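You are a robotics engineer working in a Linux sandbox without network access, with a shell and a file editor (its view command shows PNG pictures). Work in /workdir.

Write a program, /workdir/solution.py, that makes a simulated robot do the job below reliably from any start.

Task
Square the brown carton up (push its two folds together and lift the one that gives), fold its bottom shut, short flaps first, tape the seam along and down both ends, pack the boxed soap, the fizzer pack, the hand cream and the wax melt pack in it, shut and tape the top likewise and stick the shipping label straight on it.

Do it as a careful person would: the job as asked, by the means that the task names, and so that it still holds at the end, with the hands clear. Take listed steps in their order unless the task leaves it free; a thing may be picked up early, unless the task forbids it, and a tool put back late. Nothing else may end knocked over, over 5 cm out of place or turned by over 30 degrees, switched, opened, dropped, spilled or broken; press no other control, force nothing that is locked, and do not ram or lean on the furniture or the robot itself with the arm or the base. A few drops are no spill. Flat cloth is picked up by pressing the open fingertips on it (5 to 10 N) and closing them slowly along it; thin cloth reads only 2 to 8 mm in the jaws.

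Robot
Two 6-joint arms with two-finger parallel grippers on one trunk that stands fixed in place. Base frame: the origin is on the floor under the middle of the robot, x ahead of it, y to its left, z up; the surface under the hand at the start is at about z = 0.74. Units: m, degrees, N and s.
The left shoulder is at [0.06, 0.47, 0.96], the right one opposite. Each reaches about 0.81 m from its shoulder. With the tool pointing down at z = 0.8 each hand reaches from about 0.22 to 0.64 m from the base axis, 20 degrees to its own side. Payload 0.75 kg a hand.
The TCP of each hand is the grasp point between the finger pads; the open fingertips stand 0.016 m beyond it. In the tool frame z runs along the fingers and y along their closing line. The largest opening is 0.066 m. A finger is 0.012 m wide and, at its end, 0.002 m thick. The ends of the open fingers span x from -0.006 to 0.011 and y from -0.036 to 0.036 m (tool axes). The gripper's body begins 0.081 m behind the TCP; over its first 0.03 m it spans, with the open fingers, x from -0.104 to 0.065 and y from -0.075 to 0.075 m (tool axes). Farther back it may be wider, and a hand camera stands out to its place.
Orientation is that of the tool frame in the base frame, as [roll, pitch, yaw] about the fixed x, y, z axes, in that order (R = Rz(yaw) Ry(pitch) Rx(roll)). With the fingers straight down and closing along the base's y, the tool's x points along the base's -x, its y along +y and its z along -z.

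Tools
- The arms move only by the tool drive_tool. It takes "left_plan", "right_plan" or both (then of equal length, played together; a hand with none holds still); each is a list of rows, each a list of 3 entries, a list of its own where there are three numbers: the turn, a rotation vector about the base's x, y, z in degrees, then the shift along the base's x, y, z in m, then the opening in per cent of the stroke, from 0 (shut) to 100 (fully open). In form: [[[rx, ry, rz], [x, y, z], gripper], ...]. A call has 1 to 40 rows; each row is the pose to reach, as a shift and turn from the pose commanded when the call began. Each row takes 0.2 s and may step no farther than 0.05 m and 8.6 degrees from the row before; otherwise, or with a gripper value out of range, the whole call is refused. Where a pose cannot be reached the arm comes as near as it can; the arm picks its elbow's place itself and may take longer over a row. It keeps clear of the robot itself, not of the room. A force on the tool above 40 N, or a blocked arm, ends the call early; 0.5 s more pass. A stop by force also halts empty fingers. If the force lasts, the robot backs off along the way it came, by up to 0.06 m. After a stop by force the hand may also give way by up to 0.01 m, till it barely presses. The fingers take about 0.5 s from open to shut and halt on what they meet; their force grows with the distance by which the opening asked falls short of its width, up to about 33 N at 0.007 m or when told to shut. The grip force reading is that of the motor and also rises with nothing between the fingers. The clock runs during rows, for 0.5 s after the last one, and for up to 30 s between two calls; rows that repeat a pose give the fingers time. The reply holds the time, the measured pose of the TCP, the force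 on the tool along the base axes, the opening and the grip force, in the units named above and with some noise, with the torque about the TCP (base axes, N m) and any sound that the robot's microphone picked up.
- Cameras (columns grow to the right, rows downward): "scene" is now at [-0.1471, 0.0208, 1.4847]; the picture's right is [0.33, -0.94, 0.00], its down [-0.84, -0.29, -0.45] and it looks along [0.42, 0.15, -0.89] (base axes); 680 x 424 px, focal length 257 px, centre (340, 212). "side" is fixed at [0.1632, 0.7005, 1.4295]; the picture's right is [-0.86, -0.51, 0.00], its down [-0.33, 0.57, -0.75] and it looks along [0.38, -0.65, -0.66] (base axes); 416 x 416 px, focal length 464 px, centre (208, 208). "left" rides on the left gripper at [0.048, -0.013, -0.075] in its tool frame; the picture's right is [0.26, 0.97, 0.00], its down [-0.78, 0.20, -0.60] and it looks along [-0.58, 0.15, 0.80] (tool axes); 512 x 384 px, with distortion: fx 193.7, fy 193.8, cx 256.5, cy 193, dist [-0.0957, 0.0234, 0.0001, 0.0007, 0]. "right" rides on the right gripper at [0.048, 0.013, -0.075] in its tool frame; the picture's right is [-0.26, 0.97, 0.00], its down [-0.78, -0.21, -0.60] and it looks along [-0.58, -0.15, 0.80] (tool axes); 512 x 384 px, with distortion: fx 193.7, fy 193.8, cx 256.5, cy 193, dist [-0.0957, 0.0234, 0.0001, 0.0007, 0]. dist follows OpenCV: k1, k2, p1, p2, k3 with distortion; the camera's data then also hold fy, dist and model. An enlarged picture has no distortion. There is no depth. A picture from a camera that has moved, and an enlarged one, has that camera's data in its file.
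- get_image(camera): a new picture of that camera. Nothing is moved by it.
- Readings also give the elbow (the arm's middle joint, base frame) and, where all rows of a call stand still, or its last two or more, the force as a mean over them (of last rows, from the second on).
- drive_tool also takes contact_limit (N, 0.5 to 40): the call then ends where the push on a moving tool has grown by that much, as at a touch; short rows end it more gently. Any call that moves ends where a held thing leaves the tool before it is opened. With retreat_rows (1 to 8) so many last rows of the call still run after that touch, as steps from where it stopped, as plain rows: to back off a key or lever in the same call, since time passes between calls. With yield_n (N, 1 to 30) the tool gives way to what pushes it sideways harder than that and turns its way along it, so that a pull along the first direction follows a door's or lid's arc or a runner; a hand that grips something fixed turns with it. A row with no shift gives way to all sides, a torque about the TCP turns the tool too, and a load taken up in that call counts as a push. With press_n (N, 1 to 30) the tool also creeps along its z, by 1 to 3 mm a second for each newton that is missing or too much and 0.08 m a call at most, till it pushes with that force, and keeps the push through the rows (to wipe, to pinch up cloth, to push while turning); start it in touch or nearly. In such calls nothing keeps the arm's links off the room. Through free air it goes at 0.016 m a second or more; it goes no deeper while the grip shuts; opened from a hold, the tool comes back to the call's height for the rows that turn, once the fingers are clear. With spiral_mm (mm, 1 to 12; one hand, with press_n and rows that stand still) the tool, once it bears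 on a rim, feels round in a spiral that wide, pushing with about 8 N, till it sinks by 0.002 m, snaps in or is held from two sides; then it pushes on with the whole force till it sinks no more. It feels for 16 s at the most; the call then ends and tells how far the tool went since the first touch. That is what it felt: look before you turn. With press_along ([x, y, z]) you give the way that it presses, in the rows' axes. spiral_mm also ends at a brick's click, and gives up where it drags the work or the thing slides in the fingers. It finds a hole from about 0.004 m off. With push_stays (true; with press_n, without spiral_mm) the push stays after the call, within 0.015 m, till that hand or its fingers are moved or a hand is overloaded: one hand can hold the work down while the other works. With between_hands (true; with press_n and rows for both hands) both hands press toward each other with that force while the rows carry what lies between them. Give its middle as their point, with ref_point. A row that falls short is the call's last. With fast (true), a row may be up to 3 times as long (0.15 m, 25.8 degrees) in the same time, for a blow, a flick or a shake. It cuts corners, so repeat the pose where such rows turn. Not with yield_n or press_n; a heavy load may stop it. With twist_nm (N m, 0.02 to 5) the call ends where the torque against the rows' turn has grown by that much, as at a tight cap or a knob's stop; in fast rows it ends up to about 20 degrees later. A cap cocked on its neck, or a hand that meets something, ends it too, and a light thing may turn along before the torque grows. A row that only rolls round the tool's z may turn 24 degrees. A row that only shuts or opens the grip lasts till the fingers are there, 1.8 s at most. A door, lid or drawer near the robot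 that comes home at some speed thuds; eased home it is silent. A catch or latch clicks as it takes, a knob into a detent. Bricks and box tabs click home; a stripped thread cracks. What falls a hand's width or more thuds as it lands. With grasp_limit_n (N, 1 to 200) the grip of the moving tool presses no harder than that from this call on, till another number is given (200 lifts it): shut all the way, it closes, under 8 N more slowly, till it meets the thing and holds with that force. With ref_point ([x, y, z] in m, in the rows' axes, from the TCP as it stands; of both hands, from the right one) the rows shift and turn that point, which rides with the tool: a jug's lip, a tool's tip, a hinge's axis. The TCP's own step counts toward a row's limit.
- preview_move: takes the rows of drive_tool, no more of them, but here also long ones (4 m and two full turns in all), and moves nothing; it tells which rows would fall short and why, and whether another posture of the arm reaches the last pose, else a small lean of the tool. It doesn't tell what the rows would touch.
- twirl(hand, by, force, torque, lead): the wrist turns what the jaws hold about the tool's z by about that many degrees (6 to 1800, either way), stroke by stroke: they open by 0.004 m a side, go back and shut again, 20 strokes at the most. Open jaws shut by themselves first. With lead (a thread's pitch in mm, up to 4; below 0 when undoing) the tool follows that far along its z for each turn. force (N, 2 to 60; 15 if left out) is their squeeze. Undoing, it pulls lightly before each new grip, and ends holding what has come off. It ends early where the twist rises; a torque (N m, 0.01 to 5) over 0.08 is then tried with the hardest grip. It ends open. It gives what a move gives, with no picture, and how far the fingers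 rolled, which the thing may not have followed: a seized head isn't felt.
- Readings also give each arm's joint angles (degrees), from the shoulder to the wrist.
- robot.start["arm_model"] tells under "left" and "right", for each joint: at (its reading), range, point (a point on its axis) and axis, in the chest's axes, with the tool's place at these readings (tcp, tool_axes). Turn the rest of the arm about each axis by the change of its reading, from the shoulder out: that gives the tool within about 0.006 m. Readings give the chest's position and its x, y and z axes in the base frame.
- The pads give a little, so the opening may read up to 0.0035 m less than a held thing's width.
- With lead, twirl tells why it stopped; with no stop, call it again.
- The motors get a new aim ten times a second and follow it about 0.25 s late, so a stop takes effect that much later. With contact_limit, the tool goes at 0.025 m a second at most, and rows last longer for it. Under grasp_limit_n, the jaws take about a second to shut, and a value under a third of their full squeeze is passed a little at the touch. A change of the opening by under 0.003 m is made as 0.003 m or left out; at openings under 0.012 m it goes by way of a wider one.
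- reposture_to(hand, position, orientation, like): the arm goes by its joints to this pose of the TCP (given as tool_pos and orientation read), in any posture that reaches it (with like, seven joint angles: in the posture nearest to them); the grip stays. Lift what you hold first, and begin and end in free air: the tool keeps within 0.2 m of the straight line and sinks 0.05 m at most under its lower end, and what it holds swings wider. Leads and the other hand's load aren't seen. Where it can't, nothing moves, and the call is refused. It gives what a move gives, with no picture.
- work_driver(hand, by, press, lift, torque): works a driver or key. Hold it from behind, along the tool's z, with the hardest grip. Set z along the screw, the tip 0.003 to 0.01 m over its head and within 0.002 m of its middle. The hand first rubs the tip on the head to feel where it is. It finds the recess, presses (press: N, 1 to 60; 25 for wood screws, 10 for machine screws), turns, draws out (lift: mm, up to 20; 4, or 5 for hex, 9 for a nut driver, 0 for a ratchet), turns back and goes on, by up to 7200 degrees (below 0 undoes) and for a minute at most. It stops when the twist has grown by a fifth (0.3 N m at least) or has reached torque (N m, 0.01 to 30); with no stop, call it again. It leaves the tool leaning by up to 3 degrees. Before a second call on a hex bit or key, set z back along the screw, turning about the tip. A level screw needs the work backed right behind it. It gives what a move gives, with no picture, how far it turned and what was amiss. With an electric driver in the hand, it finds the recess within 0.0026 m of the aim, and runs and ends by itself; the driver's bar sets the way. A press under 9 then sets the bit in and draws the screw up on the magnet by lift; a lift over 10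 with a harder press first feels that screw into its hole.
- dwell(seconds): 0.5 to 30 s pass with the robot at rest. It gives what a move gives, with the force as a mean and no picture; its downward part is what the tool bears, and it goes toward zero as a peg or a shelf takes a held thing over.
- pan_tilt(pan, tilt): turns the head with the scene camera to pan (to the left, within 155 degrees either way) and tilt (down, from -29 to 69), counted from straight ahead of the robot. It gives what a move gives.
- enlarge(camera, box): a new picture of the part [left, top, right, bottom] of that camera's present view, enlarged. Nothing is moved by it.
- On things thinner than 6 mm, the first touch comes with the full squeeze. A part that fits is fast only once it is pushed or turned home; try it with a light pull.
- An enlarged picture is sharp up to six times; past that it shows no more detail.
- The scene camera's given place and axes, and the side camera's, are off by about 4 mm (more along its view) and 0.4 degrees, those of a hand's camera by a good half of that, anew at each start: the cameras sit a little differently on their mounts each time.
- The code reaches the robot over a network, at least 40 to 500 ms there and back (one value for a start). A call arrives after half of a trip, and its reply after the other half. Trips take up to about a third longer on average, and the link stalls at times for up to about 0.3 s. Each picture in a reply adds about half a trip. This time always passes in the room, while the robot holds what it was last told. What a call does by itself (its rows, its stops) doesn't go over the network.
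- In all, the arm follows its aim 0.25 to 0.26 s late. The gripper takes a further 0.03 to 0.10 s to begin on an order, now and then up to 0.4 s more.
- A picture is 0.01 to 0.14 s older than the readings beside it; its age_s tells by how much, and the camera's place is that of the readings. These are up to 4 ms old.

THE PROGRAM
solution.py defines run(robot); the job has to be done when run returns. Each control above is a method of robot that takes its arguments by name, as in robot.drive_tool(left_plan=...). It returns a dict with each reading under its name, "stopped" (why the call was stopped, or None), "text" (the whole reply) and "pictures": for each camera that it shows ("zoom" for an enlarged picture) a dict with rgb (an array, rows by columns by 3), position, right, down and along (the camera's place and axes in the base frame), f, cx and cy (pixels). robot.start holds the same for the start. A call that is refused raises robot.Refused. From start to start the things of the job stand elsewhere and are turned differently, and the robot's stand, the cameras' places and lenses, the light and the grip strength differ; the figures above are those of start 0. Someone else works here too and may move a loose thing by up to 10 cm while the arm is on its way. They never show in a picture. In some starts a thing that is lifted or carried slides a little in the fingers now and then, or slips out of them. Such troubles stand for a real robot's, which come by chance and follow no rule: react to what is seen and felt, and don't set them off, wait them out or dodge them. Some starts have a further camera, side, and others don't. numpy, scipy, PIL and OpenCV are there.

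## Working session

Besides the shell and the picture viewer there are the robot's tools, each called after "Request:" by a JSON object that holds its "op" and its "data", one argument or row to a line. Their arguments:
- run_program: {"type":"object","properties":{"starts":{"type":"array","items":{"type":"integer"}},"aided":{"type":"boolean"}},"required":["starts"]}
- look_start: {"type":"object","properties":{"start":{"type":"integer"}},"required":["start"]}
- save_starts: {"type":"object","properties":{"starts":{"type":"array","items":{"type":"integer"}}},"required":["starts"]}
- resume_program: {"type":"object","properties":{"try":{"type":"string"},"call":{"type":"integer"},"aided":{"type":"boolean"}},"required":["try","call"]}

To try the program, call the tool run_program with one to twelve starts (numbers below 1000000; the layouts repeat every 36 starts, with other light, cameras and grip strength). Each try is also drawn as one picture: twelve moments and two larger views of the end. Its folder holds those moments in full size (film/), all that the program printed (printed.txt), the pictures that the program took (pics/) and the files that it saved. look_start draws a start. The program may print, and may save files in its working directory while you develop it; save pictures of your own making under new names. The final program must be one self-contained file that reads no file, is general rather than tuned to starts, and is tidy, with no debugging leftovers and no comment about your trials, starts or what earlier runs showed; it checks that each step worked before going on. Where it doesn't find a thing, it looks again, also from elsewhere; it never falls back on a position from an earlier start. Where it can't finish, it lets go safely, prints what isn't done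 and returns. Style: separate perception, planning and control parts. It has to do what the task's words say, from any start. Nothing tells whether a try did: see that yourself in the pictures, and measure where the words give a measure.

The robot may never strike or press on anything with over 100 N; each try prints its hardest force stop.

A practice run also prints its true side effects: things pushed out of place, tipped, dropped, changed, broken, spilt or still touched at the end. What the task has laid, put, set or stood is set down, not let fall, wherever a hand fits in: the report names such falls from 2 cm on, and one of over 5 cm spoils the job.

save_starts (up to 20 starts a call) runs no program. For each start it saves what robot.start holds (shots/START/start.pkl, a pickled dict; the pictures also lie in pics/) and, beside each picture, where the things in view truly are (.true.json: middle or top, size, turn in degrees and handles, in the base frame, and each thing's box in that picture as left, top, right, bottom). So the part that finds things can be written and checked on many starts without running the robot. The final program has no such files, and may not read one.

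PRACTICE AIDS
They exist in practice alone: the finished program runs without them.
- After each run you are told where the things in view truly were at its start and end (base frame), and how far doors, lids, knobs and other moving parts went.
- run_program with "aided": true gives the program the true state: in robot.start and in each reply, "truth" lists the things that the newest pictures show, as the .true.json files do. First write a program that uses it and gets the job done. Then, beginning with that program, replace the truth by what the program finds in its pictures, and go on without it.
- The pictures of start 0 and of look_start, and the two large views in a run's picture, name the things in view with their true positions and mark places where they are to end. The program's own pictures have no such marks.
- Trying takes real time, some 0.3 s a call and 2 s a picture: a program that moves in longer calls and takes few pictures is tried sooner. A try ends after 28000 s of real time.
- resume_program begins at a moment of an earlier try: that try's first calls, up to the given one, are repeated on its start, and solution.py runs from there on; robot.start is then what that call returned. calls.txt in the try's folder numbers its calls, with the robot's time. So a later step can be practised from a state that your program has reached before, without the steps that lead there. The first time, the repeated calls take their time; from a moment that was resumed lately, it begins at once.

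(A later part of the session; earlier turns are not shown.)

```bash
cd /workdir && cat src/planning.py
```

```text
from routes import *
import functools
import itertools

# ======================================================================
# Planning: where the work is done, and the ways there
# ======================================================================

STIFFNESS = 700.0  # N/m of an arm, roughly
ROOM = 0.012  # a margin with which a plan is taken at once
PARK = np.array([-25.0, -15, 100, 0, 85, -25])
SEAM_YAW = 45.0
KNOB_REACH = 0.745  # of the right hand, along the table from its shoulder
GUN_SWIVEL = 57.0  # the tilt of the fingers on the tape gun at which its handle lies against the hand
PACK_PLACES = {"boxed soap": (-0.048, -0.033), "fizzer pack": (-0.012, 0.036), "hand cream": (0.048, -0.038),
               "wax melt pack": (0.068, 0.031)}  # along and across the carton; the tallest is clear of the short flaps' swing
WRIST_BEND = {"left": 1, "right": -1}  # for the squeeze


class Bench:
    """What is known of the things on the bench; a thing that is held or packed is not listed."""

    def __init__(self, things, edge):
        self.things, self.edge = things, edge
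        packs = [things[name] for name in PACKS]
        things["board"], things["feeder"] = board(packs), feeder(things["label"])
        side = max(0.38, things["board"].blocks()[0].skin(1)[:, 1].max() + 0.02)
        things["unknown"] = Thing([span((0.4, 1), (side, 1), (TABLE, 0.84)), span((0.66, 1), (side + 0.04, 1), (TABLE, 0.97)),
                                   span((0.8, 1), (-0.3, 0.2), (TABLE, 1.05))], np.zeros(3), np.eye(3))

    def floor_at(self, point):
        """The height of the board, or off it of the table."""
        under = np.r_[point[:2], TABLE + BOARD / 2]
        return TABLE + BOARD * (self.things["board"].blocks()[0].distance(under) < 0)

    def solids(self, *left_out):
        """The blocks of all things but the named ones."""
        return all_blocks(thing for name, thing in self.things.items() if name not in left_out) + [ROBOT_PLATE]


def clearance(points, blocks):
    """The least distance of points from blocks, up to 0.1 m."""
    middle = points.mean(0)
    least, radius = 0.1, np.linalg.norm(points - middle, axis=1).max()
    for block in blocks:
        if block.distance(middle) - radius < least:
            least = min(least, block.distance(points).min())
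    return least


def skin_of(blocks, spacing=0.015):
    return np.vstack([block.skin(spacing) for block in blocks])


@functools.lru_cache(None)
def hand_skin(opening):
    """Points on the gripper's body and on its fingers, close enough on the edges not to miss a flap."""
    return [np.vstack([skin_of(parts, 0.02)] + [part.edges(0.005)[0] for part in parts]) for parts in hand_parts(opening / 100 * STROKE)]


def arm_clearance(hand, q, opening, blocks, load=None):
    """How far an arm, and the points of its load in tool axes, are from blocks, and the hand's body from the table."""
    p, R, joints, _ = arm_chain(hand, q)
    body, fingers = (p + points @ R.T for points in hand_skin(round(opening)))
    points = np.vstack([body, fingers] + ([] if load is None else [p + load @ R.T]))
    return min(body[:, 2].min() - TABLE, clearance(points, blocks), clearance(np.linspace(*joints[2:4], 8), blocks) - 0.035)


def posture_for(hand, waypoint, bend=1):
    return nearest_posture(hand, within_reach(hand, *waypoint[:2]), waypoint[1], np.array([0, 0, 0, 0, 900.0 * bend, 0]))


def margin(hand, waypoints, blocks, load=None, bend=1):
    """How far a hand stays, at waypoints, from its limits and from blocks."""
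    least = 0.1
    for p, R, opening, push in waypoints:
        wrist = p - WRIST_TO_TCP * R[:, 2] - shoulder(hand)
        spare = REACH - max(norm(wrist), norm(wrist + push / STIFFNESS))
        if spare < 0:
            return spare - 0.05
        q = posture_for(hand, (p, R), bend)
        angles = min(joint_margin(q) - 3, abs(q[4]) - 12)
        least = min(least, 2 * spare, 0.002 * angles, arm_clearance(hand, q, opening, blocks, load))
    return least


def rows_margin(rows, blocks, bends=None):
    return min(margin(hand, waypoints, blocks, bend=bends[hand] if bends else 1) for hand, waypoints in route_of(rows).items())


def choose(options, margins, enough=ROOM):
    """The first option whose margins, of which there is a series, are all enough; else the one with the most."""
    best, most = None, -np.inf
    for option in options:
        least = np.inf
        for value in margins(option):
            least = min(least, value)
            if least <= most:
                break
        if least > most + 0.001:
            best, most = option, least
        if most >= enough:
            break
    return best, most


def spots(xs, ys, yaws, liked, liked_yaw):
    """Places (x, y) and yaws on a grid, those nearest to the liked ones first."""
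    options = [(np.array([x, y]), yaw) for x, y, yaw in itertools.product(xs, ys, yaws)]
    return sorted(options, key=lambda o: norm(o[0] - liked[:2]) + 0.002 * abs(o[1] - liked_yaw))


def carton_clearance(carton, blocks):
    return clearance(skin_of(carton.blocks(), 0.03), blocks)


def tube_from(carton):
    """Where the opened carton is to lie, so that the right hand reaches far enough over it."""
    crease, left = lower_crease(carton, -1), carton.axes[:, 0]
    return lying_carton(crease + (LENGTH / 2 - np.clip(crease[1] + 0.015, 0, 0.12)) * left, carton.yaw, 90)


def opening_margins(bench, flat, wary):
    """Margins for squaring the carton up where it lies; wary is the extra room to leave the right hand."""
    ground, floors, tube = bench.solids("carton")[:-1], dict.fromkeys(HANDS, 0.0), tube_from(flat)
    yield margin("right", [right_fold(flat, 2, 0.0, FEELING_GAP), overfolding(tube, 135)], ground) - wary
    yield margin("left", [left_stop(flat, 0.001, FEELING_GAP), left_stop(flat, 0.03, FEELING_GAP)], ground)
    yield rows_margin([opening(flat, floors, 30, 20, 0), opening(flat, floors, 80, 8, 0)], ground)
    yield carton_clearance(flat, ground) + 0.008
    yield carton_clearance(tube, ground + [ROBOT_PLATE]) + 0.004


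def plan_opening(bench, wary=0.0):
    """Where the flat carton is slid to be squared up."""
    now, ground = bench.things["carton"], bench.solids("carton")[:-1]

    def margins(flat):
        yield from opening_margins(bench, flat, wary)
        yield carton_clearance(between(now, flat, 0.5), ground) + ROOM

    nearest = max(0.33, bench.edge + 0.07)
    options = spots(nearest + 0.015 * np.arange(6), np.arange(-0.1, 0.17, 0.0075), (90, 83, 97, 76),
                    np.array([nearest, min(now.place[1], 0.07)]), 90)
    return choose((lying_carton(spot, yaw, 2) for spot, yaw in options), margins)


def plan_sliding(flat, goal, blocks):
    """How far from the flat carton's middle the right hand presses, to slide it to a goal."""
    return choose((0.135, 0.115, 0.095, 0.075, 0.055),
                  lambda spread: (rows_margin([sliding(pose, spread=spread)], blocks) for pose in (flat, goal)), 0.02)[0]


def beyond_knob_reach(tool):
    return max(0, norm(on_table(tool.place) - on_table(shoulder("right"))) - KNOB_REACH)


def plan_gun_push(tool, blocks):
    """How far the left hand pushes the gun along, to bring its knob within the right hand's reach."""
    def margins(way):
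        goal = tool.shifted(way * tool.axes[:, 0], 0)
        yield margin("left", [behind_handle(tool, 0.015), behind_handle(tool, -way)], blocks)
        yield clearance(skin_of(goal.blocks()), blocks)
        yield 0.005 - 0.2 * beyond_knob_reach(goal)

    return choose(np.arange(0.03, 0.13, 0.01), margins, 0.005)


def plan_stance(tool, goal, blocks):
    """The bearing and tilt of the right hand's fingers on the gun's knob, for dragging it to a goal."""
    outward = heading(tool.place + goal.place - 2 * shoulder("right")) - between(tool, goal, 0.5).yaw

    def margins(stance):
        for pose in (tool, goal):
            yield margin("right", [at_knob(pose, stance, height, opening=75) for height in (0, 0.03)], blocks + pose.blocks()[-1:])

    return choose(((outward + swing, tilt) for tilt in (40, 30, 47, 53) for swing in (0, -10, 10, -20, 20)), margins)


def gun_margins(tool, tilt, blocks):
    """Margins for taking the gun up from where it lies."""
    grasp = gun_grasp(tool, tilt)
    yield margin("left", [grasp, raised(grasp, 0.05 * Z)], blocks)


def gun_options(bench, may_drag=True):
    """Poses in which the gun lies or to which it can be dragged, each with a tilt for taking it and a margin."""
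    now, blocks = bench.things["gun"], bench.solids("gun", "carton")
    places = spots(np.arange(0.48, 0.67, 0.025), np.arange(-0.17, 0.07, 0.025), (0, 12, 24), now.place, 0)
    options = []
    for tool in [now] + [now.moved(np.r_[spot, now.place[2]], rot_z(angle) @ now.axes) for spot, angle in places if may_drag]:
        rooms = {tilt: min(gun_margins(tool, tilt, blocks)) for tilt in (50, 45, 40, 30)}
        way = np.inf
        if tool is not now and max(rooms.values()) > 0:
            way = min(clearance(skin_of(between(now, tool, part).blocks()), blocks) for part in (0.5, 1))
        options += [(tool, tilt, min(room, way)) for tilt, room in rooms.items() if min(room, way) > 0]
    return options


def plan_gun(options, carton):
    """The option of gun_options to use beside the standing carton."""
    blocks = carton.folded(90, 45).blocks()

    def margins(option):
        tool, tilt, room = option
        yield room
        yield clearance(skin_of(tool.blocks()), blocks) - 0.01
        yield from gun_margins(tool, tilt, blocks)
        if tool is not options[0][0]:
            yield margin("right", [at_knob(tool, (heading(tool.place - shoulder("right")) - tool.yaw, 48), opening=75)], blocks)

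    return choose(options, margins)


def usual_hold():
    """How the gun hangs in the left hand."""
    tool = gun(np.zeros(3), np.eye(3))
    return in_hand(tool, *gun_grasp(tool, GUN_SWIVEL)[:2])


def plan_standing(bench, shut):
    """Where the lying carton is stood up, with its lower flaps shut or not."""
    lying, blocks = bench.things["carton"], bench.solids("carton")
    lasting = bench.solids("carton", "gun", *(PACKS if shut else ()))[:-1]
    guns, held = gun_options(bench), usual_hold()
    load = skin_of(held.blocks(), 0.025)

    def margins(carton):
        yield margin("right", [holding_shut(carton, 0.07, 0, 16, 45), holding_shut(carton, 0.07, 0.07)], blocks)
        yield carton_clearance(carton.folded(0, -60 * shut), blocks) - 0.005
        yield rows_margin([short_flaps(carton, 0), long_flaps(carton, -60 * shut), long_flaps(carton, 90)], blocks)
        yield min(carton_clearance(rolled(lying, carton, angle), blocks[:-1]) for angle in (40, 60, 75))
        yield margin("right", [rolling(lying, carton, angle) for angle in (45, 90)], blocks)
        yield margin("left", [taping(carton, held, -0.145, -0.06, 90), taping(carton, held, 0.14, -0.058, 33),
                              taping(carton, held, 0.16, -0.05, 58)], lasting, load)
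        yield plan_gun(guns, carton)[1]

    nearest = max(0.335, bench.edge + 0.085)
    options = spots(nearest + 0.015 * np.arange(5), np.arange(-0.09, 0.13, 0.015), (SEAM_YAW,), np.array([nearest, 0.06]), SEAM_YAW)
    return choose((standing_carton(spot, yaw, 90 * shut) for spot, yaw in options), margins)


def plan_lying(bench):
    """Where the carton, standing with its taped bottom up, is laid down."""
    standing, blocks = bench.things["carton"], bench.solids("carton")[:-1]

    def margins(lying):
        poses = [tipped(standing, lying, carried, angle, 0) for carried, angle in ((1, 90), (1, 60), (1, 0), (0.5, 0))]
        for pose in poses:
            yield rows_margin([squeezing(pose), squeezing(pose, 0.02)], blocks, WRIST_BEND)
        yield margin("right", [rolling(lying, standing, 0)], blocks)
        yield min(carton_clearance(pose, blocks) for pose in poses)

    nearest = max(0.335, bench.edge + 0.07)
    options = spots(nearest + 0.015 * np.arange(6), np.arange(-0.06, 0.2, 0.015), (90, 80, 70, 100), np.array([nearest, 0.09]), 90)
    return choose((lying_carton(spot, yaw, 90, [[0] * 4, [90] * 4]) for spot, yaw in options), margins)


def plan_view(hand, point, facing, blocks):
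    """A pose from which a hand's camera sees a point, best of all from the side of a direction."""
    options = [touch(point - distance * axes[:, 2], axes, 100) for swing in (0, 30, -30, 60, -60) for tilt in (45, 30, 60)
               for distance in (0.14, 0.2) for spin in (0, 180) for axes in [tilted(rot_z(swing) @ -facing, tilt) @ rot_z(spin)]]
    return choose(options, lambda option: [margin(hand, [option], blocks)], 0.025)


def plan_pack_grasp(item, blocks):
    """A waypoint from which the left hand takes a pack, and the pack's pose in the shut hand."""
    size = 2 * item.parts[0].half
    sides = [k for k in range(3) if size[k] < 0.055 and abs(item.axes[2, k]) < 0.5]
    options = sorted(itertools.product(sides, (1, -1), (25, 12, 35), (0, 8, -8, 15, -15), (0, 10, -10, 20, -20)),
                     key=lambda o: abs(o[2] - 25) + 2 * abs(o[3]) + 1.2 * abs(o[4]))

    def margins(option):
        grasp = pack_grasp(item, *option)
        yield margin("left", [grasp, raised(grasp, 0.04 * Z)], blocks)

    option, room = choose(options, margins, 0.005)
    return (pack_grasp(item, *option), in_hand(item, *pack_grasp(item, *option[:3])[:2])), room


def plan_pack_drag(item, blocks):
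    """A place, nearer to the left shoulder, from which a pack can be taken."""
    options = [nearer("left", item, distance, swing) for distance in (0.04, 0.06, 0.08, 0.11, 0.14) for swing in (0, 25, -25)]

    def margins(goal):
        yield min(clearance(skin_of(between(item, goal, part).blocks()) + 0.01 * Z, blocks) for part in (0.3, 0.6, 1))
        yield plan_pack_grasp(goal, blocks)[1]

    return choose(options, margins, 0.005)


def plan_pack_place(name, held, carton, blocks):
    """The waypoints that bring a held pack down to its place in the carton, and its pose there."""
    end, side = PACK_PLACES[name]
    along, aside = np.sign(end) * carton.axes[:, 0], np.sign(side) * carton.axes[:, 1]
    across = held.axes[:, np.abs(held.axes[1]).argmax()]
    longest = held.axes[:, 0] * np.sign(held.axes[0, 0] * -1 + held.axes[2, 0] * 0.3)
    flat = np.column_stack([along, np.cross(Z, along), Z]) @ np.column_stack(
        [longest, across * np.sign(across[1]), np.cross(longest, across * np.sign(across[1]))]).T
    middle = carton.at(np.array([end, side, CARD / 2 - SHORT_HINGE]))

    def lowered(lean, pitch):
        R = turn(np.cross(aside, Z), lean) @ turn(np.cross(Z, along), pitch) @ flat
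        item = held.moved(middle + np.abs((R @ held.axes)[2]) @ held.parts[0].half * Z, R @ held.axes)
        p = item.place - R @ held.place
        inward = carton.place - middle
        inward[2] = 0
        return [(p + height * Z + part * inward, R, None, 0 * Z) for height, part in ((0.2, 0.45), (0.08, 0.25), (0.03, 0), (0, 0))]

    def margins(waypoints):
        yield margin("left", [(p, R, 75, push) for p, R, _, push in waypoints], blocks)

    waypoints, room = choose((lowered(lean, pitch) for pitch in (0, -5, 5, -10, 10, -16, 16, -22) for lean in (16, 13, 19)), margins, 0.005)
    return (waypoints, held.moved(middle + np.abs((flat @ held.axes)[2]) @ held.parts[0].half * Z, flat @ held.axes)), room


def plan_label_pinch(sheet, carton):
    """How the label is to sit in the fingers, and the angle by which they peel it up."""
    def margins(option):
        held, peel = option
        yield margin("right", [label_pinch(sheet, held, 70, back, peel) for back in (0.035, 0)], [ROBOT_PLATE])
        yield margin("right", [raised(label_pinch(label_goal(carton), held), 0.009 * Z)], [ROBOT_PLATE]) + 0.005

    return choose([(label_hold(bearing), peel) for bearing, peel in ((75, 20), (80, 24), (85, 28), (90, 30), (68, 18))], margins)


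def lifted(q, angle):
    """A posture with the whole arm swung up at the shoulder."""
    return q - angle * np.eye(6)[1]


def plan_transit(hand, start, goal, opening, blocks, load=None):
    """Postures through which an arm gets from one posture to another without touching blocks."""
    def room(q):
        p, R = forward(hand, q)
        return min(arm_clearance(hand, q, opening, blocks, load), (p + R @ TIP)[2] - TABLE)

    ends = np.array([start, goal])
    rooms = np.array([room(start), room(goal)])

    def margins(way):
        for a, b in zip([start] + way, way):
            for q in np.linspace(a, b, int(np.abs(b - a).max() / 5) + 2)[1:]:
                allowed = np.minimum(rooms - 0.003 + 0.001 * np.abs(q - ends).max(1), 0.025).min()
                yield room(q) - allowed

    ways = [[goal]]
    for angle in (8, 16, 28):
        ways += [[lifted(start, angle), goal], [lifted(goal, angle), goal], [lifted(start, angle), lifted(goal, angle), goal]]
    ways += [[lifted(start, angle), PARK, lifted(goal, angle), goal] for angle in (0, 16, 28)]
    return choose(ways, margins, 0)
```

```bash
cd /workdir && cat src/routes.py && cat src/finding.py
```

```text
from things import *

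# ======================================================================
# Planning: the poses of the hands for each kind of work
#
# A waypoint is (position, axes, opening in per cent, push in N); a route is {hand: [waypoints]}.
# ======================================================================

TIP = np.array([0.0025, 0.0, 0.016])  # the end of the shut fingers, in tool axes
TIP_CORNER = np.array([0.011, 0.0, 0.016])
STROKE = 0.066
FEELING_GAP = 0.008  # between the fingertips and the flat carton's folds, while they feel for the table
STOP_HEIGHT = 0.0016  # of the fingertips that hold the flat carton's left fold, over the table
HALF_LENGTH, HALF_WIDTH = LENGTH / 2 + CARD, WIDTH / 2 + CARD


def tilted(direction, tilt):
    """Fingers that lean from straight down toward a direction and close across it; the camera is behind."""
    return frame_zx(direction * sind(tilt) - Z * cosd(tilt), -direction * cosd(tilt) - Z * sind(tilt))


def edgewise(direction, tilt, camera_side=-X):
    """Fingers that lean toward a direction and close along it."""
    across = np.cross(direction, Z)
    return frame_zx(direction * sind(tilt) - Z * cosd(tilt), across * np.sign(across @ camera_side))


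def touch(point, axes, opening=0, push=0 * Z, tip=TIP):
    return point - axes @ tip, axes, opening, push


def raised(waypoint, shift, opening=None):
    return waypoint[0] + shift, waypoint[1], waypoint[2] if opening is None else opening, 0 * Z


def route_of(rows):
    """The route through rows {hand: waypoint}."""
    return {hand: [row[hand] for row in rows] for hand in rows[0]}


def between(first, second, part):
    """A thing part of its way from one pose on the table to another."""
    return first.shifted(part * (second.place - first.place), part * wrap(second.yaw - first.yaw))


def nearer(hand, thing, distance, swing=0.0):
    """A thing shifted toward the shoulder of a hand, or at an angle to that."""
    return thing.shifted(distance * rot_z(swing) @ unit(on_table(shoulder(hand)) - on_table(thing.place)), 0)


def dragged(start, goal, force, parts):
    """Poses and pushes with which a thing is pressed on and dragged over parts of its way from one pose to another."""
    way = goal.place - start.place
    return [(between(start, goal, part), force * (min(part * 3, 0.3) * way / max(norm(way), 0.02) - Z)) for part in parts]


def dragging(item, height=0.0, push=0 * Z):
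    """The left hand's fingertips on top of a pack, to drag it."""
    outward = on_table(item.place) - on_table(shoulder("left"))
    point = np.r_[item.place[:2], item.blocks()[0].skin(1)[:, 2].max() + height]
    return {"left": touch(point, tilted(unit(outward), np.interp(norm(outward), [0.55, 0.72, 0.75], [15, 46, 53])), 30, push, TIP_CORNER)}


def in_hand(thing, p, R):
    """A thing in the axes of a tool."""
    return thing.moved(R.T @ (thing.place - p), R.T @ thing.axes)


def on_table(point):
    return np.array([point[0], point[1], TABLE])


# ---- squaring the carton up

def sliding(flat, height=0.0, push=0 * Z, spread=0.135):
    """Both hands on top of the flat carton, the right one that far from its middle."""
    middle, right = on_table(flat.place) + height * Z, -flat.axes[:, 0]
    return {"left": touch(middle - 0.135 * right + 0.008 * Z, tilted(right, 10), 0, push),
            "right": touch(middle + spread * right + 0.01 * Z, tilted(-right, 25), 0, push)}


def lower_crease(carton, side):
    """The point of the table under the middle of the left (1) or right (-1) end of a lying carton's lower wall."""
    return on_table(carton.place) + (side * LENGTH / 2 + WIDTH / 2 * cosd(carton.shear)) * carton.axes[:, 0]


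def left_stop(carton, height, off=0.0, push=0 * Z):
    """The left hand as a stop for the left fold."""
    left = carton.axes[:, 0]
    point = lower_crease(carton, 1) + off * left + height * Z
    return touch(point, edgewise(-left, 32), 0, push, np.array([0.0015, -0.002, 0.016]))


def right_fold(carton, angle, height, off=0.0, push=0 * Z):
    """The right hand with its leading finger in the right fold, when the wall under that stands at an angle."""
    left = carton.axes[:, 0]
    point = lower_crease(carton, -1) + (WIDTH + off) * (sind(angle) * Z - cosd(angle) * left) + height * Z
    axes = edgewise(left, np.interp(angle, [20, 80, 135], [12, 22, 36]))
    return touch(point, axes, 100, push, np.array([0.0015, -STROKE / 2, 0.016]))


def beside_folds(flat, off, heights, push=0 * Z):
    return {"left": left_stop(flat, heights["left"], off, push), "right": right_fold(flat, 0, heights["right"], off, push)}


def opening(flat, floors, angle, force, lift):
    """The folds pushed together; floors is how much higher than TABLE each hand has felt the table."""
    left = flat.axes[:, 0]
    diagonal = unit(WIDTH * sind(angle) * Z - (LENGTH + WIDTH * cosd(angle)) * left)
    return {"left": left_stop(flat, floors["left"] + STOP_HEIGHT + 0.0015 * (force < 3), push=force * (diagonal @ left) * left),
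            "right": right_fold(flat, angle, floors["right"] + 0.0028 + lift, push=-force * diagonal)}


def overfolding(tube, angle):
    """The right hand bending the opened carton past square, while it holds it down."""
    down, along = np.interp(angle, [80, 100, 115, 135], [13, 13, 9, 6]), np.interp(angle, [80, 100, 120, 135], [3, 2, 0, -1])
    return right_fold(tube, angle, CARD, push=along * tube.axes[:, 0] - down * Z)


# ---- turning the carton over

def rolled(lying, standing, angle, clear=0.0):
    """The carton on its way from lying to standing, as its near end is raised by an angle."""
    axes = rot_z(np.interp(angle, [35, 85], [lying.yaw, standing.yaw]) - 90) @ rot_y(angle) @ np.column_stack([Y, Z, X])
    place = lying.place + (standing.place - lying.place) * np.clip((angle - 20) / 70, 0, 1) + 0.015 * sind(2 * angle) * X
    place[2] = TABLE + clear + (standing.place[2] - TABLE) * sind(angle) + HALF_WIDTH * cosd(angle)
    return lying.moved(place, axes)


def rolling(lying, standing, angle, clear=0.0, back=0.0, opening=0):
    """The right hand pinching the flap on top of the carton's near end."""
    carton = rolled(lying, standing, angle, clear)
    hinge = carton.at(np.array([0, HALF_WIDTH - CARD / 2, -LONG_HINGE]))
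    left = carton.axes[:, 0]
    inward = turn(left, max(0, 12 - angle)) @ carton.axes[:, 2]
    fingers = cosd(25) * inward + sind(25) * left
    return hinge - 0.0635 * inward - back * fingers, frame_zx(fingers, -left), opening, 0 * Z


def tipped(standing, lying, carried, angle, clear):
    """The carton carried part of its way to where it is to lie, and tipped away from the robot by an angle."""
    carton = between(standing, lying, carried)
    height = TABLE + clear + (LONG_HINGE + FLAP) * cosd(angle) + HALF_WIDTH * sind(angle)
    return carton.moved(np.r_[carton.place[:2], height], turn(carton.axes[:, 0], angle) @ carton.axes)


def squeezing(carton, off=0.0, force=0.0):
    """Both hands square on the short walls of a carton that stands or is being tipped."""
    row, up = {}, carton.axes[:, 2]
    tilt = np.interp(up[2], [0.7, 1], [0, 8])
    for hand in HANDS:
        inward = -SIDE[hand] * carton.axes[:, 0]
        point = carton.at(np.array([0, 0.04, 0.032])) - (HALF_LENGTH + off) * inward
        row[hand] = touch(point, frame_zx(inward * cosd(tilt) - up * sind(tilt), -up), 70, force * inward)
    return row


# ---- flaps

def on_flap(hinge, onward, angle, radius, off, force, axes):
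    """A fingertip on the back of a flap that has been turned from upright toward a direction."""
    along, back = sind(angle) * onward + cosd(angle) * Z, sind(angle) * Z - cosd(angle) * onward
    return touch(hinge + radius * along + (0.003 + off) * back, axes, 0, -force * back)


def short_flaps(carton, angles, force=0.0, off=0.0, radius=None):
    """Each hand on the short flap of its side, at one angle for both or at an angle for each."""
    left, away, row = carton.axes[:, 0], -carton.axes[:, 1], {}
    for hand, angle in zip(HANDS, np.broadcast_to(angles, 2)):
        inward, tilt = -SIDE[hand] * left, np.interp(angle, [0, 90, 120, 140, 155], [27, 22, 18, 9, 1])
        axes = turn(left, -np.interp(angle, [0, 90], [5, 12])) @ edgewise(inward, tilt, -away)
        hinge = carton.place + SHORT_HINGE * Z + 0.022 * away - (HALF_LENGTH - CARD / 2) * inward
        row[hand] = on_flap(hinge, inward, angle, radius or np.interp(angle, [40, 110], [0.055, 0.042]), off, force, axes)
    return row


def long_flaps(carton, angle, force=0.0, off=0.0, radius=0.055):
    left, away, row = carton.axes[:, 0], -carton.axes[:, 1], {}
    for hand in HANDS:
        inward = SIDE[hand] * away
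        axes = turn(np.cross(inward, Z), np.interp(angle, [-70, 0, 90], [56, 25, 8])) @ tilted(-SIDE[hand] * left, 35)
        hinge = carton.place + LONG_HINGE * Z - (HALF_WIDTH - CARD / 2) * inward
        row[hand] = on_flap(hinge, inward, angle, radius, off, force, axes @ rot_z(180 * (hand == "left")))
    return row


def spreading(carton, angle, force=0.0, off=0.0, radius=0.055):
    """Both hands bending the long flaps outward."""
    left, away, row = carton.axes[:, 0], -carton.axes[:, 1], {}
    for hand in HANDS:
        outward = -SIDE[hand] * away
        axes = turn(np.cross(outward, Z), 5) @ tilted(-SIDE[hand] * left, np.interp(angle, [0, 60], [48, 30]))
        hinge = carton.place + LONG_HINGE * Z + (HALF_WIDTH - CARD / 2) * outward
        row[hand] = on_flap(hinge, outward, angle, radius, off, force, axes)
    return row


# ---- the tape gun

def at_knob(tool, stance, height=0.0, push=0 * Z, opening=0):
    """The right hand's fingertips at the knob on the gun's hub; stance is their bearing on the gun and their tilt."""
    bearing, tilt = stance
    return touch(tool.at((HUB_TOP + height) * Z), tilted(tool.axes @ rot_z(bearing) @ X, tilt), opening, push, TIP_CORNER)


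def behind_handle(tool, off, height=0.0, force=0.0):
    """The left hand's shut fingertips behind the end of the gun's handle."""
    point = tool.at(np.array([HANDLE_END - off, HANDLE_Y, height]))
    outward = unit(on_table(point) - on_table(shoulder("left")))
    return touch(point, tilted(rot_z(-10) @ outward, 50), 0, force * tool.axes[:, 0])


def gun_grasp(tool, tilt, opening=75):
    return tool.at(np.array([-0.085, HANDLE_Y, -0.002])), tool.axes @ tilted(X, tilt) @ rot_z(180), opening, 0 * Z


def seam_middle(carton):
    return carton.place + (LONG_HINGE + CARD / 2) * Z


def taping(carton, held, along, up, pitch, push=(0, 0), play=0, aside=0.0):
    """The left hand with the gun, whose pose in the hand is held; its roller is placed from the seam's middle.

    push is along the seam and upward; play is the side to which the load turns the gun in the fingers.
    """
    onward, left = carton.axes[:, 0], carton.axes[:, 1]
    nose = -cosd(pitch) * onward - sind(pitch) * Z
    axes = np.column_stack([nose, np.cross(left, nose), left]) @ held.axes.T
    roller = seam_middle(carton) + along * onward + up * Z + aside * left
    return roller - axes @ held.at(ROLLER), turn(left, 5.5 * play) @ axes, 0, push[0] * onward + push[1] * Z


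def holding_shut(carton, along, up, force=0.0, twist=0.0, aside=0.0):
    """The right hand's open fingers on both long flaps."""
    point = seam_middle(carton) + along * carton.axes[:, 0] + up * Z + aside * carton.axes[:, 1]
    return touch(point, rot_z(twist) @ tilted(carton.axes[:, 0], 35), 100, -force * Z, TIP_CORNER)


# ---- the packs and the label

def pack_grasp(item, across, sense, tilt, lean=0.0, twist=0.0):
    """The left hand's fingers round the top of a pack, closing along its axis number across."""
    size = 2 * item.parts[0].half
    along = sense * unit(np.cross(item.axes[:, across], Z))
    axes = rot_z(twist) @ turn(along, lean) @ tilted(along, tilt)
    top = item.place + (np.abs(item.axes[2]) @ size / 2 + 0.001) * Z
    return top - 0.012 * along, axes, min(100, (size[across] + 0.016) / STROKE * 100), 0 * Z


LABEL_PINCH, LABEL_BEND = np.array([-0.049, -0.031, 0.0]), np.array([-0.025, 0.0, 0.0])


def label_hold(bearing):
    """How the label sits in fingers that pinch its near right corner from a bearing."""
    return in_hand(drooping_label(np.zeros(3), np.eye(3)), LABEL_PINCH, frame_zx(rot_z(bearing) @ X, -X))


def label_pinch(sheet, held, opening=0, back=0.0, peel=0.0):
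    """The right hand's fingers above and below the label, whose near end they bend up by the angle peel."""
    bent = sheet.axes @ rot_y(peel)
    level = bent @ held.axes.T
    axes = turn(np.cross(bent[:, 2], level[:, 2]), 7) @ level
    return sheet.at(LABEL_BEND) - bent @ LABEL_BEND - level @ held.place - back * axes[:, 2], axes, opening, 0 * Z


def label_goal(carton):
    return label(seam_middle(carton) - 0.0375 * carton.axes[:, 1], carton.axes)


def label_pressing(sheet, along, up=0.0, force=0.0, aside=0.0):
    axes = tilted(-unit(sheet.axes[:, 0] + sheet.axes[:, 1]), 25)
    return touch(sheet.at(np.array([along, aside, up])), axes, 0, -force * Z, TIP_CORNER)
from fitting import *

# ======================================================================
# Perception: finding the things of the job
# ======================================================================

CARTON_SEEN, THING_SEEN = 0.14, 0.55  # the least support for a fit
CARTON_CLEAR = 0.24  # the support at which no other states need be tried
PACK_ATTITUDES = [np.eye(3), turn(X, 90), turn(Y, 90)]


def best_fit(fits, least):
    """The thing of the fit (thing, support) with the most support, or None if that is too little."""
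    thing, support = max(fits, key=lambda fit: fit[1], default=(None, 0))
    return thing if support >= least else None


def find_flat_carton(sights, others):
    return best_fit([search(sights, lying_carton((0.37, 0.05), 90, 2), 0.2, 40, others, keep=6)], CARTON_SEEN)


def find_carton(sights, others, guesses, shears=()):
    """The carton, in one of the guessed states and not far from the guessed place; its shear is the best of those given."""
    def fit(guess, reach, swing):
        carton, support = search(sights, guess, reach, swing, others)
        if len(shears):
            carton, support = refine(sights, fit_shear(sights, carton, others, shears), others)
        return carton, support - 0.2 * norm(carton.place - guess.place)

    fits = [fit(guess, *scope) for guess in guesses for scope in ((0.015, 6), (0.12, 24))]
    if max(support for _, support in fits) < CARTON_CLEAR:
        fits += [fit(guess.changed(shear), 0.12, 24) for guess in guesses for shear in shears[::5]]
    return best_fit(fits, CARTON_SEEN)


def fit_gun(sights, guess, others):
    """The gun whose roll is near that of the guess, wherever its handle points, with its support."""
    roll, _ = search(sights, Thing(ROLL, guess.place, guess.axes), 0.02, 0, others, keep=1)

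    def shown(angle):
        match = Match(sights, Thing(HANDLE + NOSE, roll.place, rot_z(angle) @ guess.axes), roll.blocks() + others, 0.012)
        return (match.colour_support()[0] - 0.2) * match.colour_count - 0.03 * abs(angle)

    return search(sights, gun(roll.place, rot_z(max(range(-180, 180, 5), key=shown)) @ guess.axes), 0.006, 8, others, keep=1)


def find_gun(sights, others):
    hubs = blobs(sights[0], "red", GUN_HEIGHT + HUB_TOP, 0.0008)[:4]
    return best_fit([fit_gun(sights, gun(hub - HUB_TOP * Z, rot_z(-90)), others) for hub in hubs], THING_SEEN)


def find_label(sights, others):
    spots = blobs(sights[0], "white", FEEDER_TOP, 0.002)[:4]
    return best_fit([search(sights, label(spot, np.eye(3)), 0.035, 90, others, keep=2) for spot in spots], THING_SEEN)


def find_pack(name, sights, others, floor_at, attitudes=PACK_ATTITUDES[:1]):
    """A pack that rests, in one of the attitudes, at the height floor_at(place)."""
    fits = []
    for axes in attitudes:
        height = np.abs(axes[2]) @ PACKS[name]
        for spot in blobs(sights[0], name, TABLE + BOARD / 2 + 0.7 * height, 0.0005)[:3]:
            fits.append(search(sights, pack(name, np.r_[spot[:2], floor_at(spot) + height / 2], axes), 0.016, 90, others, keep=1))
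    return best_fit(fits, THING_SEEN)


def find_bench_edge(sight):
    """How far ahead the bench top begins, or at least is seen to."""
    x, y = np.meshgrid(np.arange(0.15, 0.33, 0.002), np.linspace(-0.1, 0.25, 30))
    level = np.median(sight.view.sample(np.dstack([x, y, np.full_like(x, TABLE)]))[..., 0], 0)
    return float(x[0, level < 0.7 * np.median(level[-15:])].max(initial=0.15))


def fit_angle(sights, make, angles, others):
    """The angle for which the thing make(angle) fits best."""
    def score(angle, blur):
        match = Match(sights, make(angle), others)
        return (match.edge_support(blur=blur)[0] - CARTON_SEEN) * match.count

    rough = max(angles, key=lambda angle: score(angle, 0.002))
    return float(max(rough + np.arange(-2, 2.1, 1.0), key=lambda angle: score(angle, 0.001)))


def fit_shear(sights, carton, others, angles):
    return carton.changed(shear=fit_angle(sights, carton.changed, angles, others))


def fit_flaps(sights, carton, others, walls, angles):
    """The carton with the upper flaps of a pair of walls as the sights show them: both at one angle, then each near that."""
    def with_flaps(chosen, angle):
        flaps = carton.flaps.copy()
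        flaps[1, list(chosen)] = angle
        return carton.changed(flaps=flaps)

    common = fit_angle(sights, lambda angle: with_flaps(walls, angle), angles, others)
    carton = with_flaps(walls, common)
    for wall in walls:
        carton = with_flaps([wall], fit_angle(sights, lambda angle: with_flaps([wall], angle), common + grid(21, 3), others))
    return carton


def tape_cover(sights, carton, others):
    """How much of the near wall's, the top's and the far wall's stretch of the seam shows tape; nan where unseen."""
    top, end = LONG_HINGE + CARD / 2 + 0.001, LENGTH / 2 + CARD + 0.001
    down, along = top - np.linspace(0.008, 0.034, 14), np.linspace(-0.105, 0.105, 43)
    cover = []
    for x, z in ((-end, down), (along, top), (end, down)):
        points = carton.place + np.vstack([np.column_stack(np.broadcast_arrays(x, y, z)) for y in (-0.008, 0.008)]) @ carton.axes.T
        shown = np.array([sight.shown(points, carton.blocks() + others) for sight in sights])
        taped = np.array([sight.read("tape", points, np.zeros((1, 3)), 0.001)[0] > 0.5 for sight in sights])
        cover.append((shown & taped).any(0).sum() / shown.any(0).sum() if shown.any(0).sum() > 8 else np.nan)
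    return np.array(cover)
```

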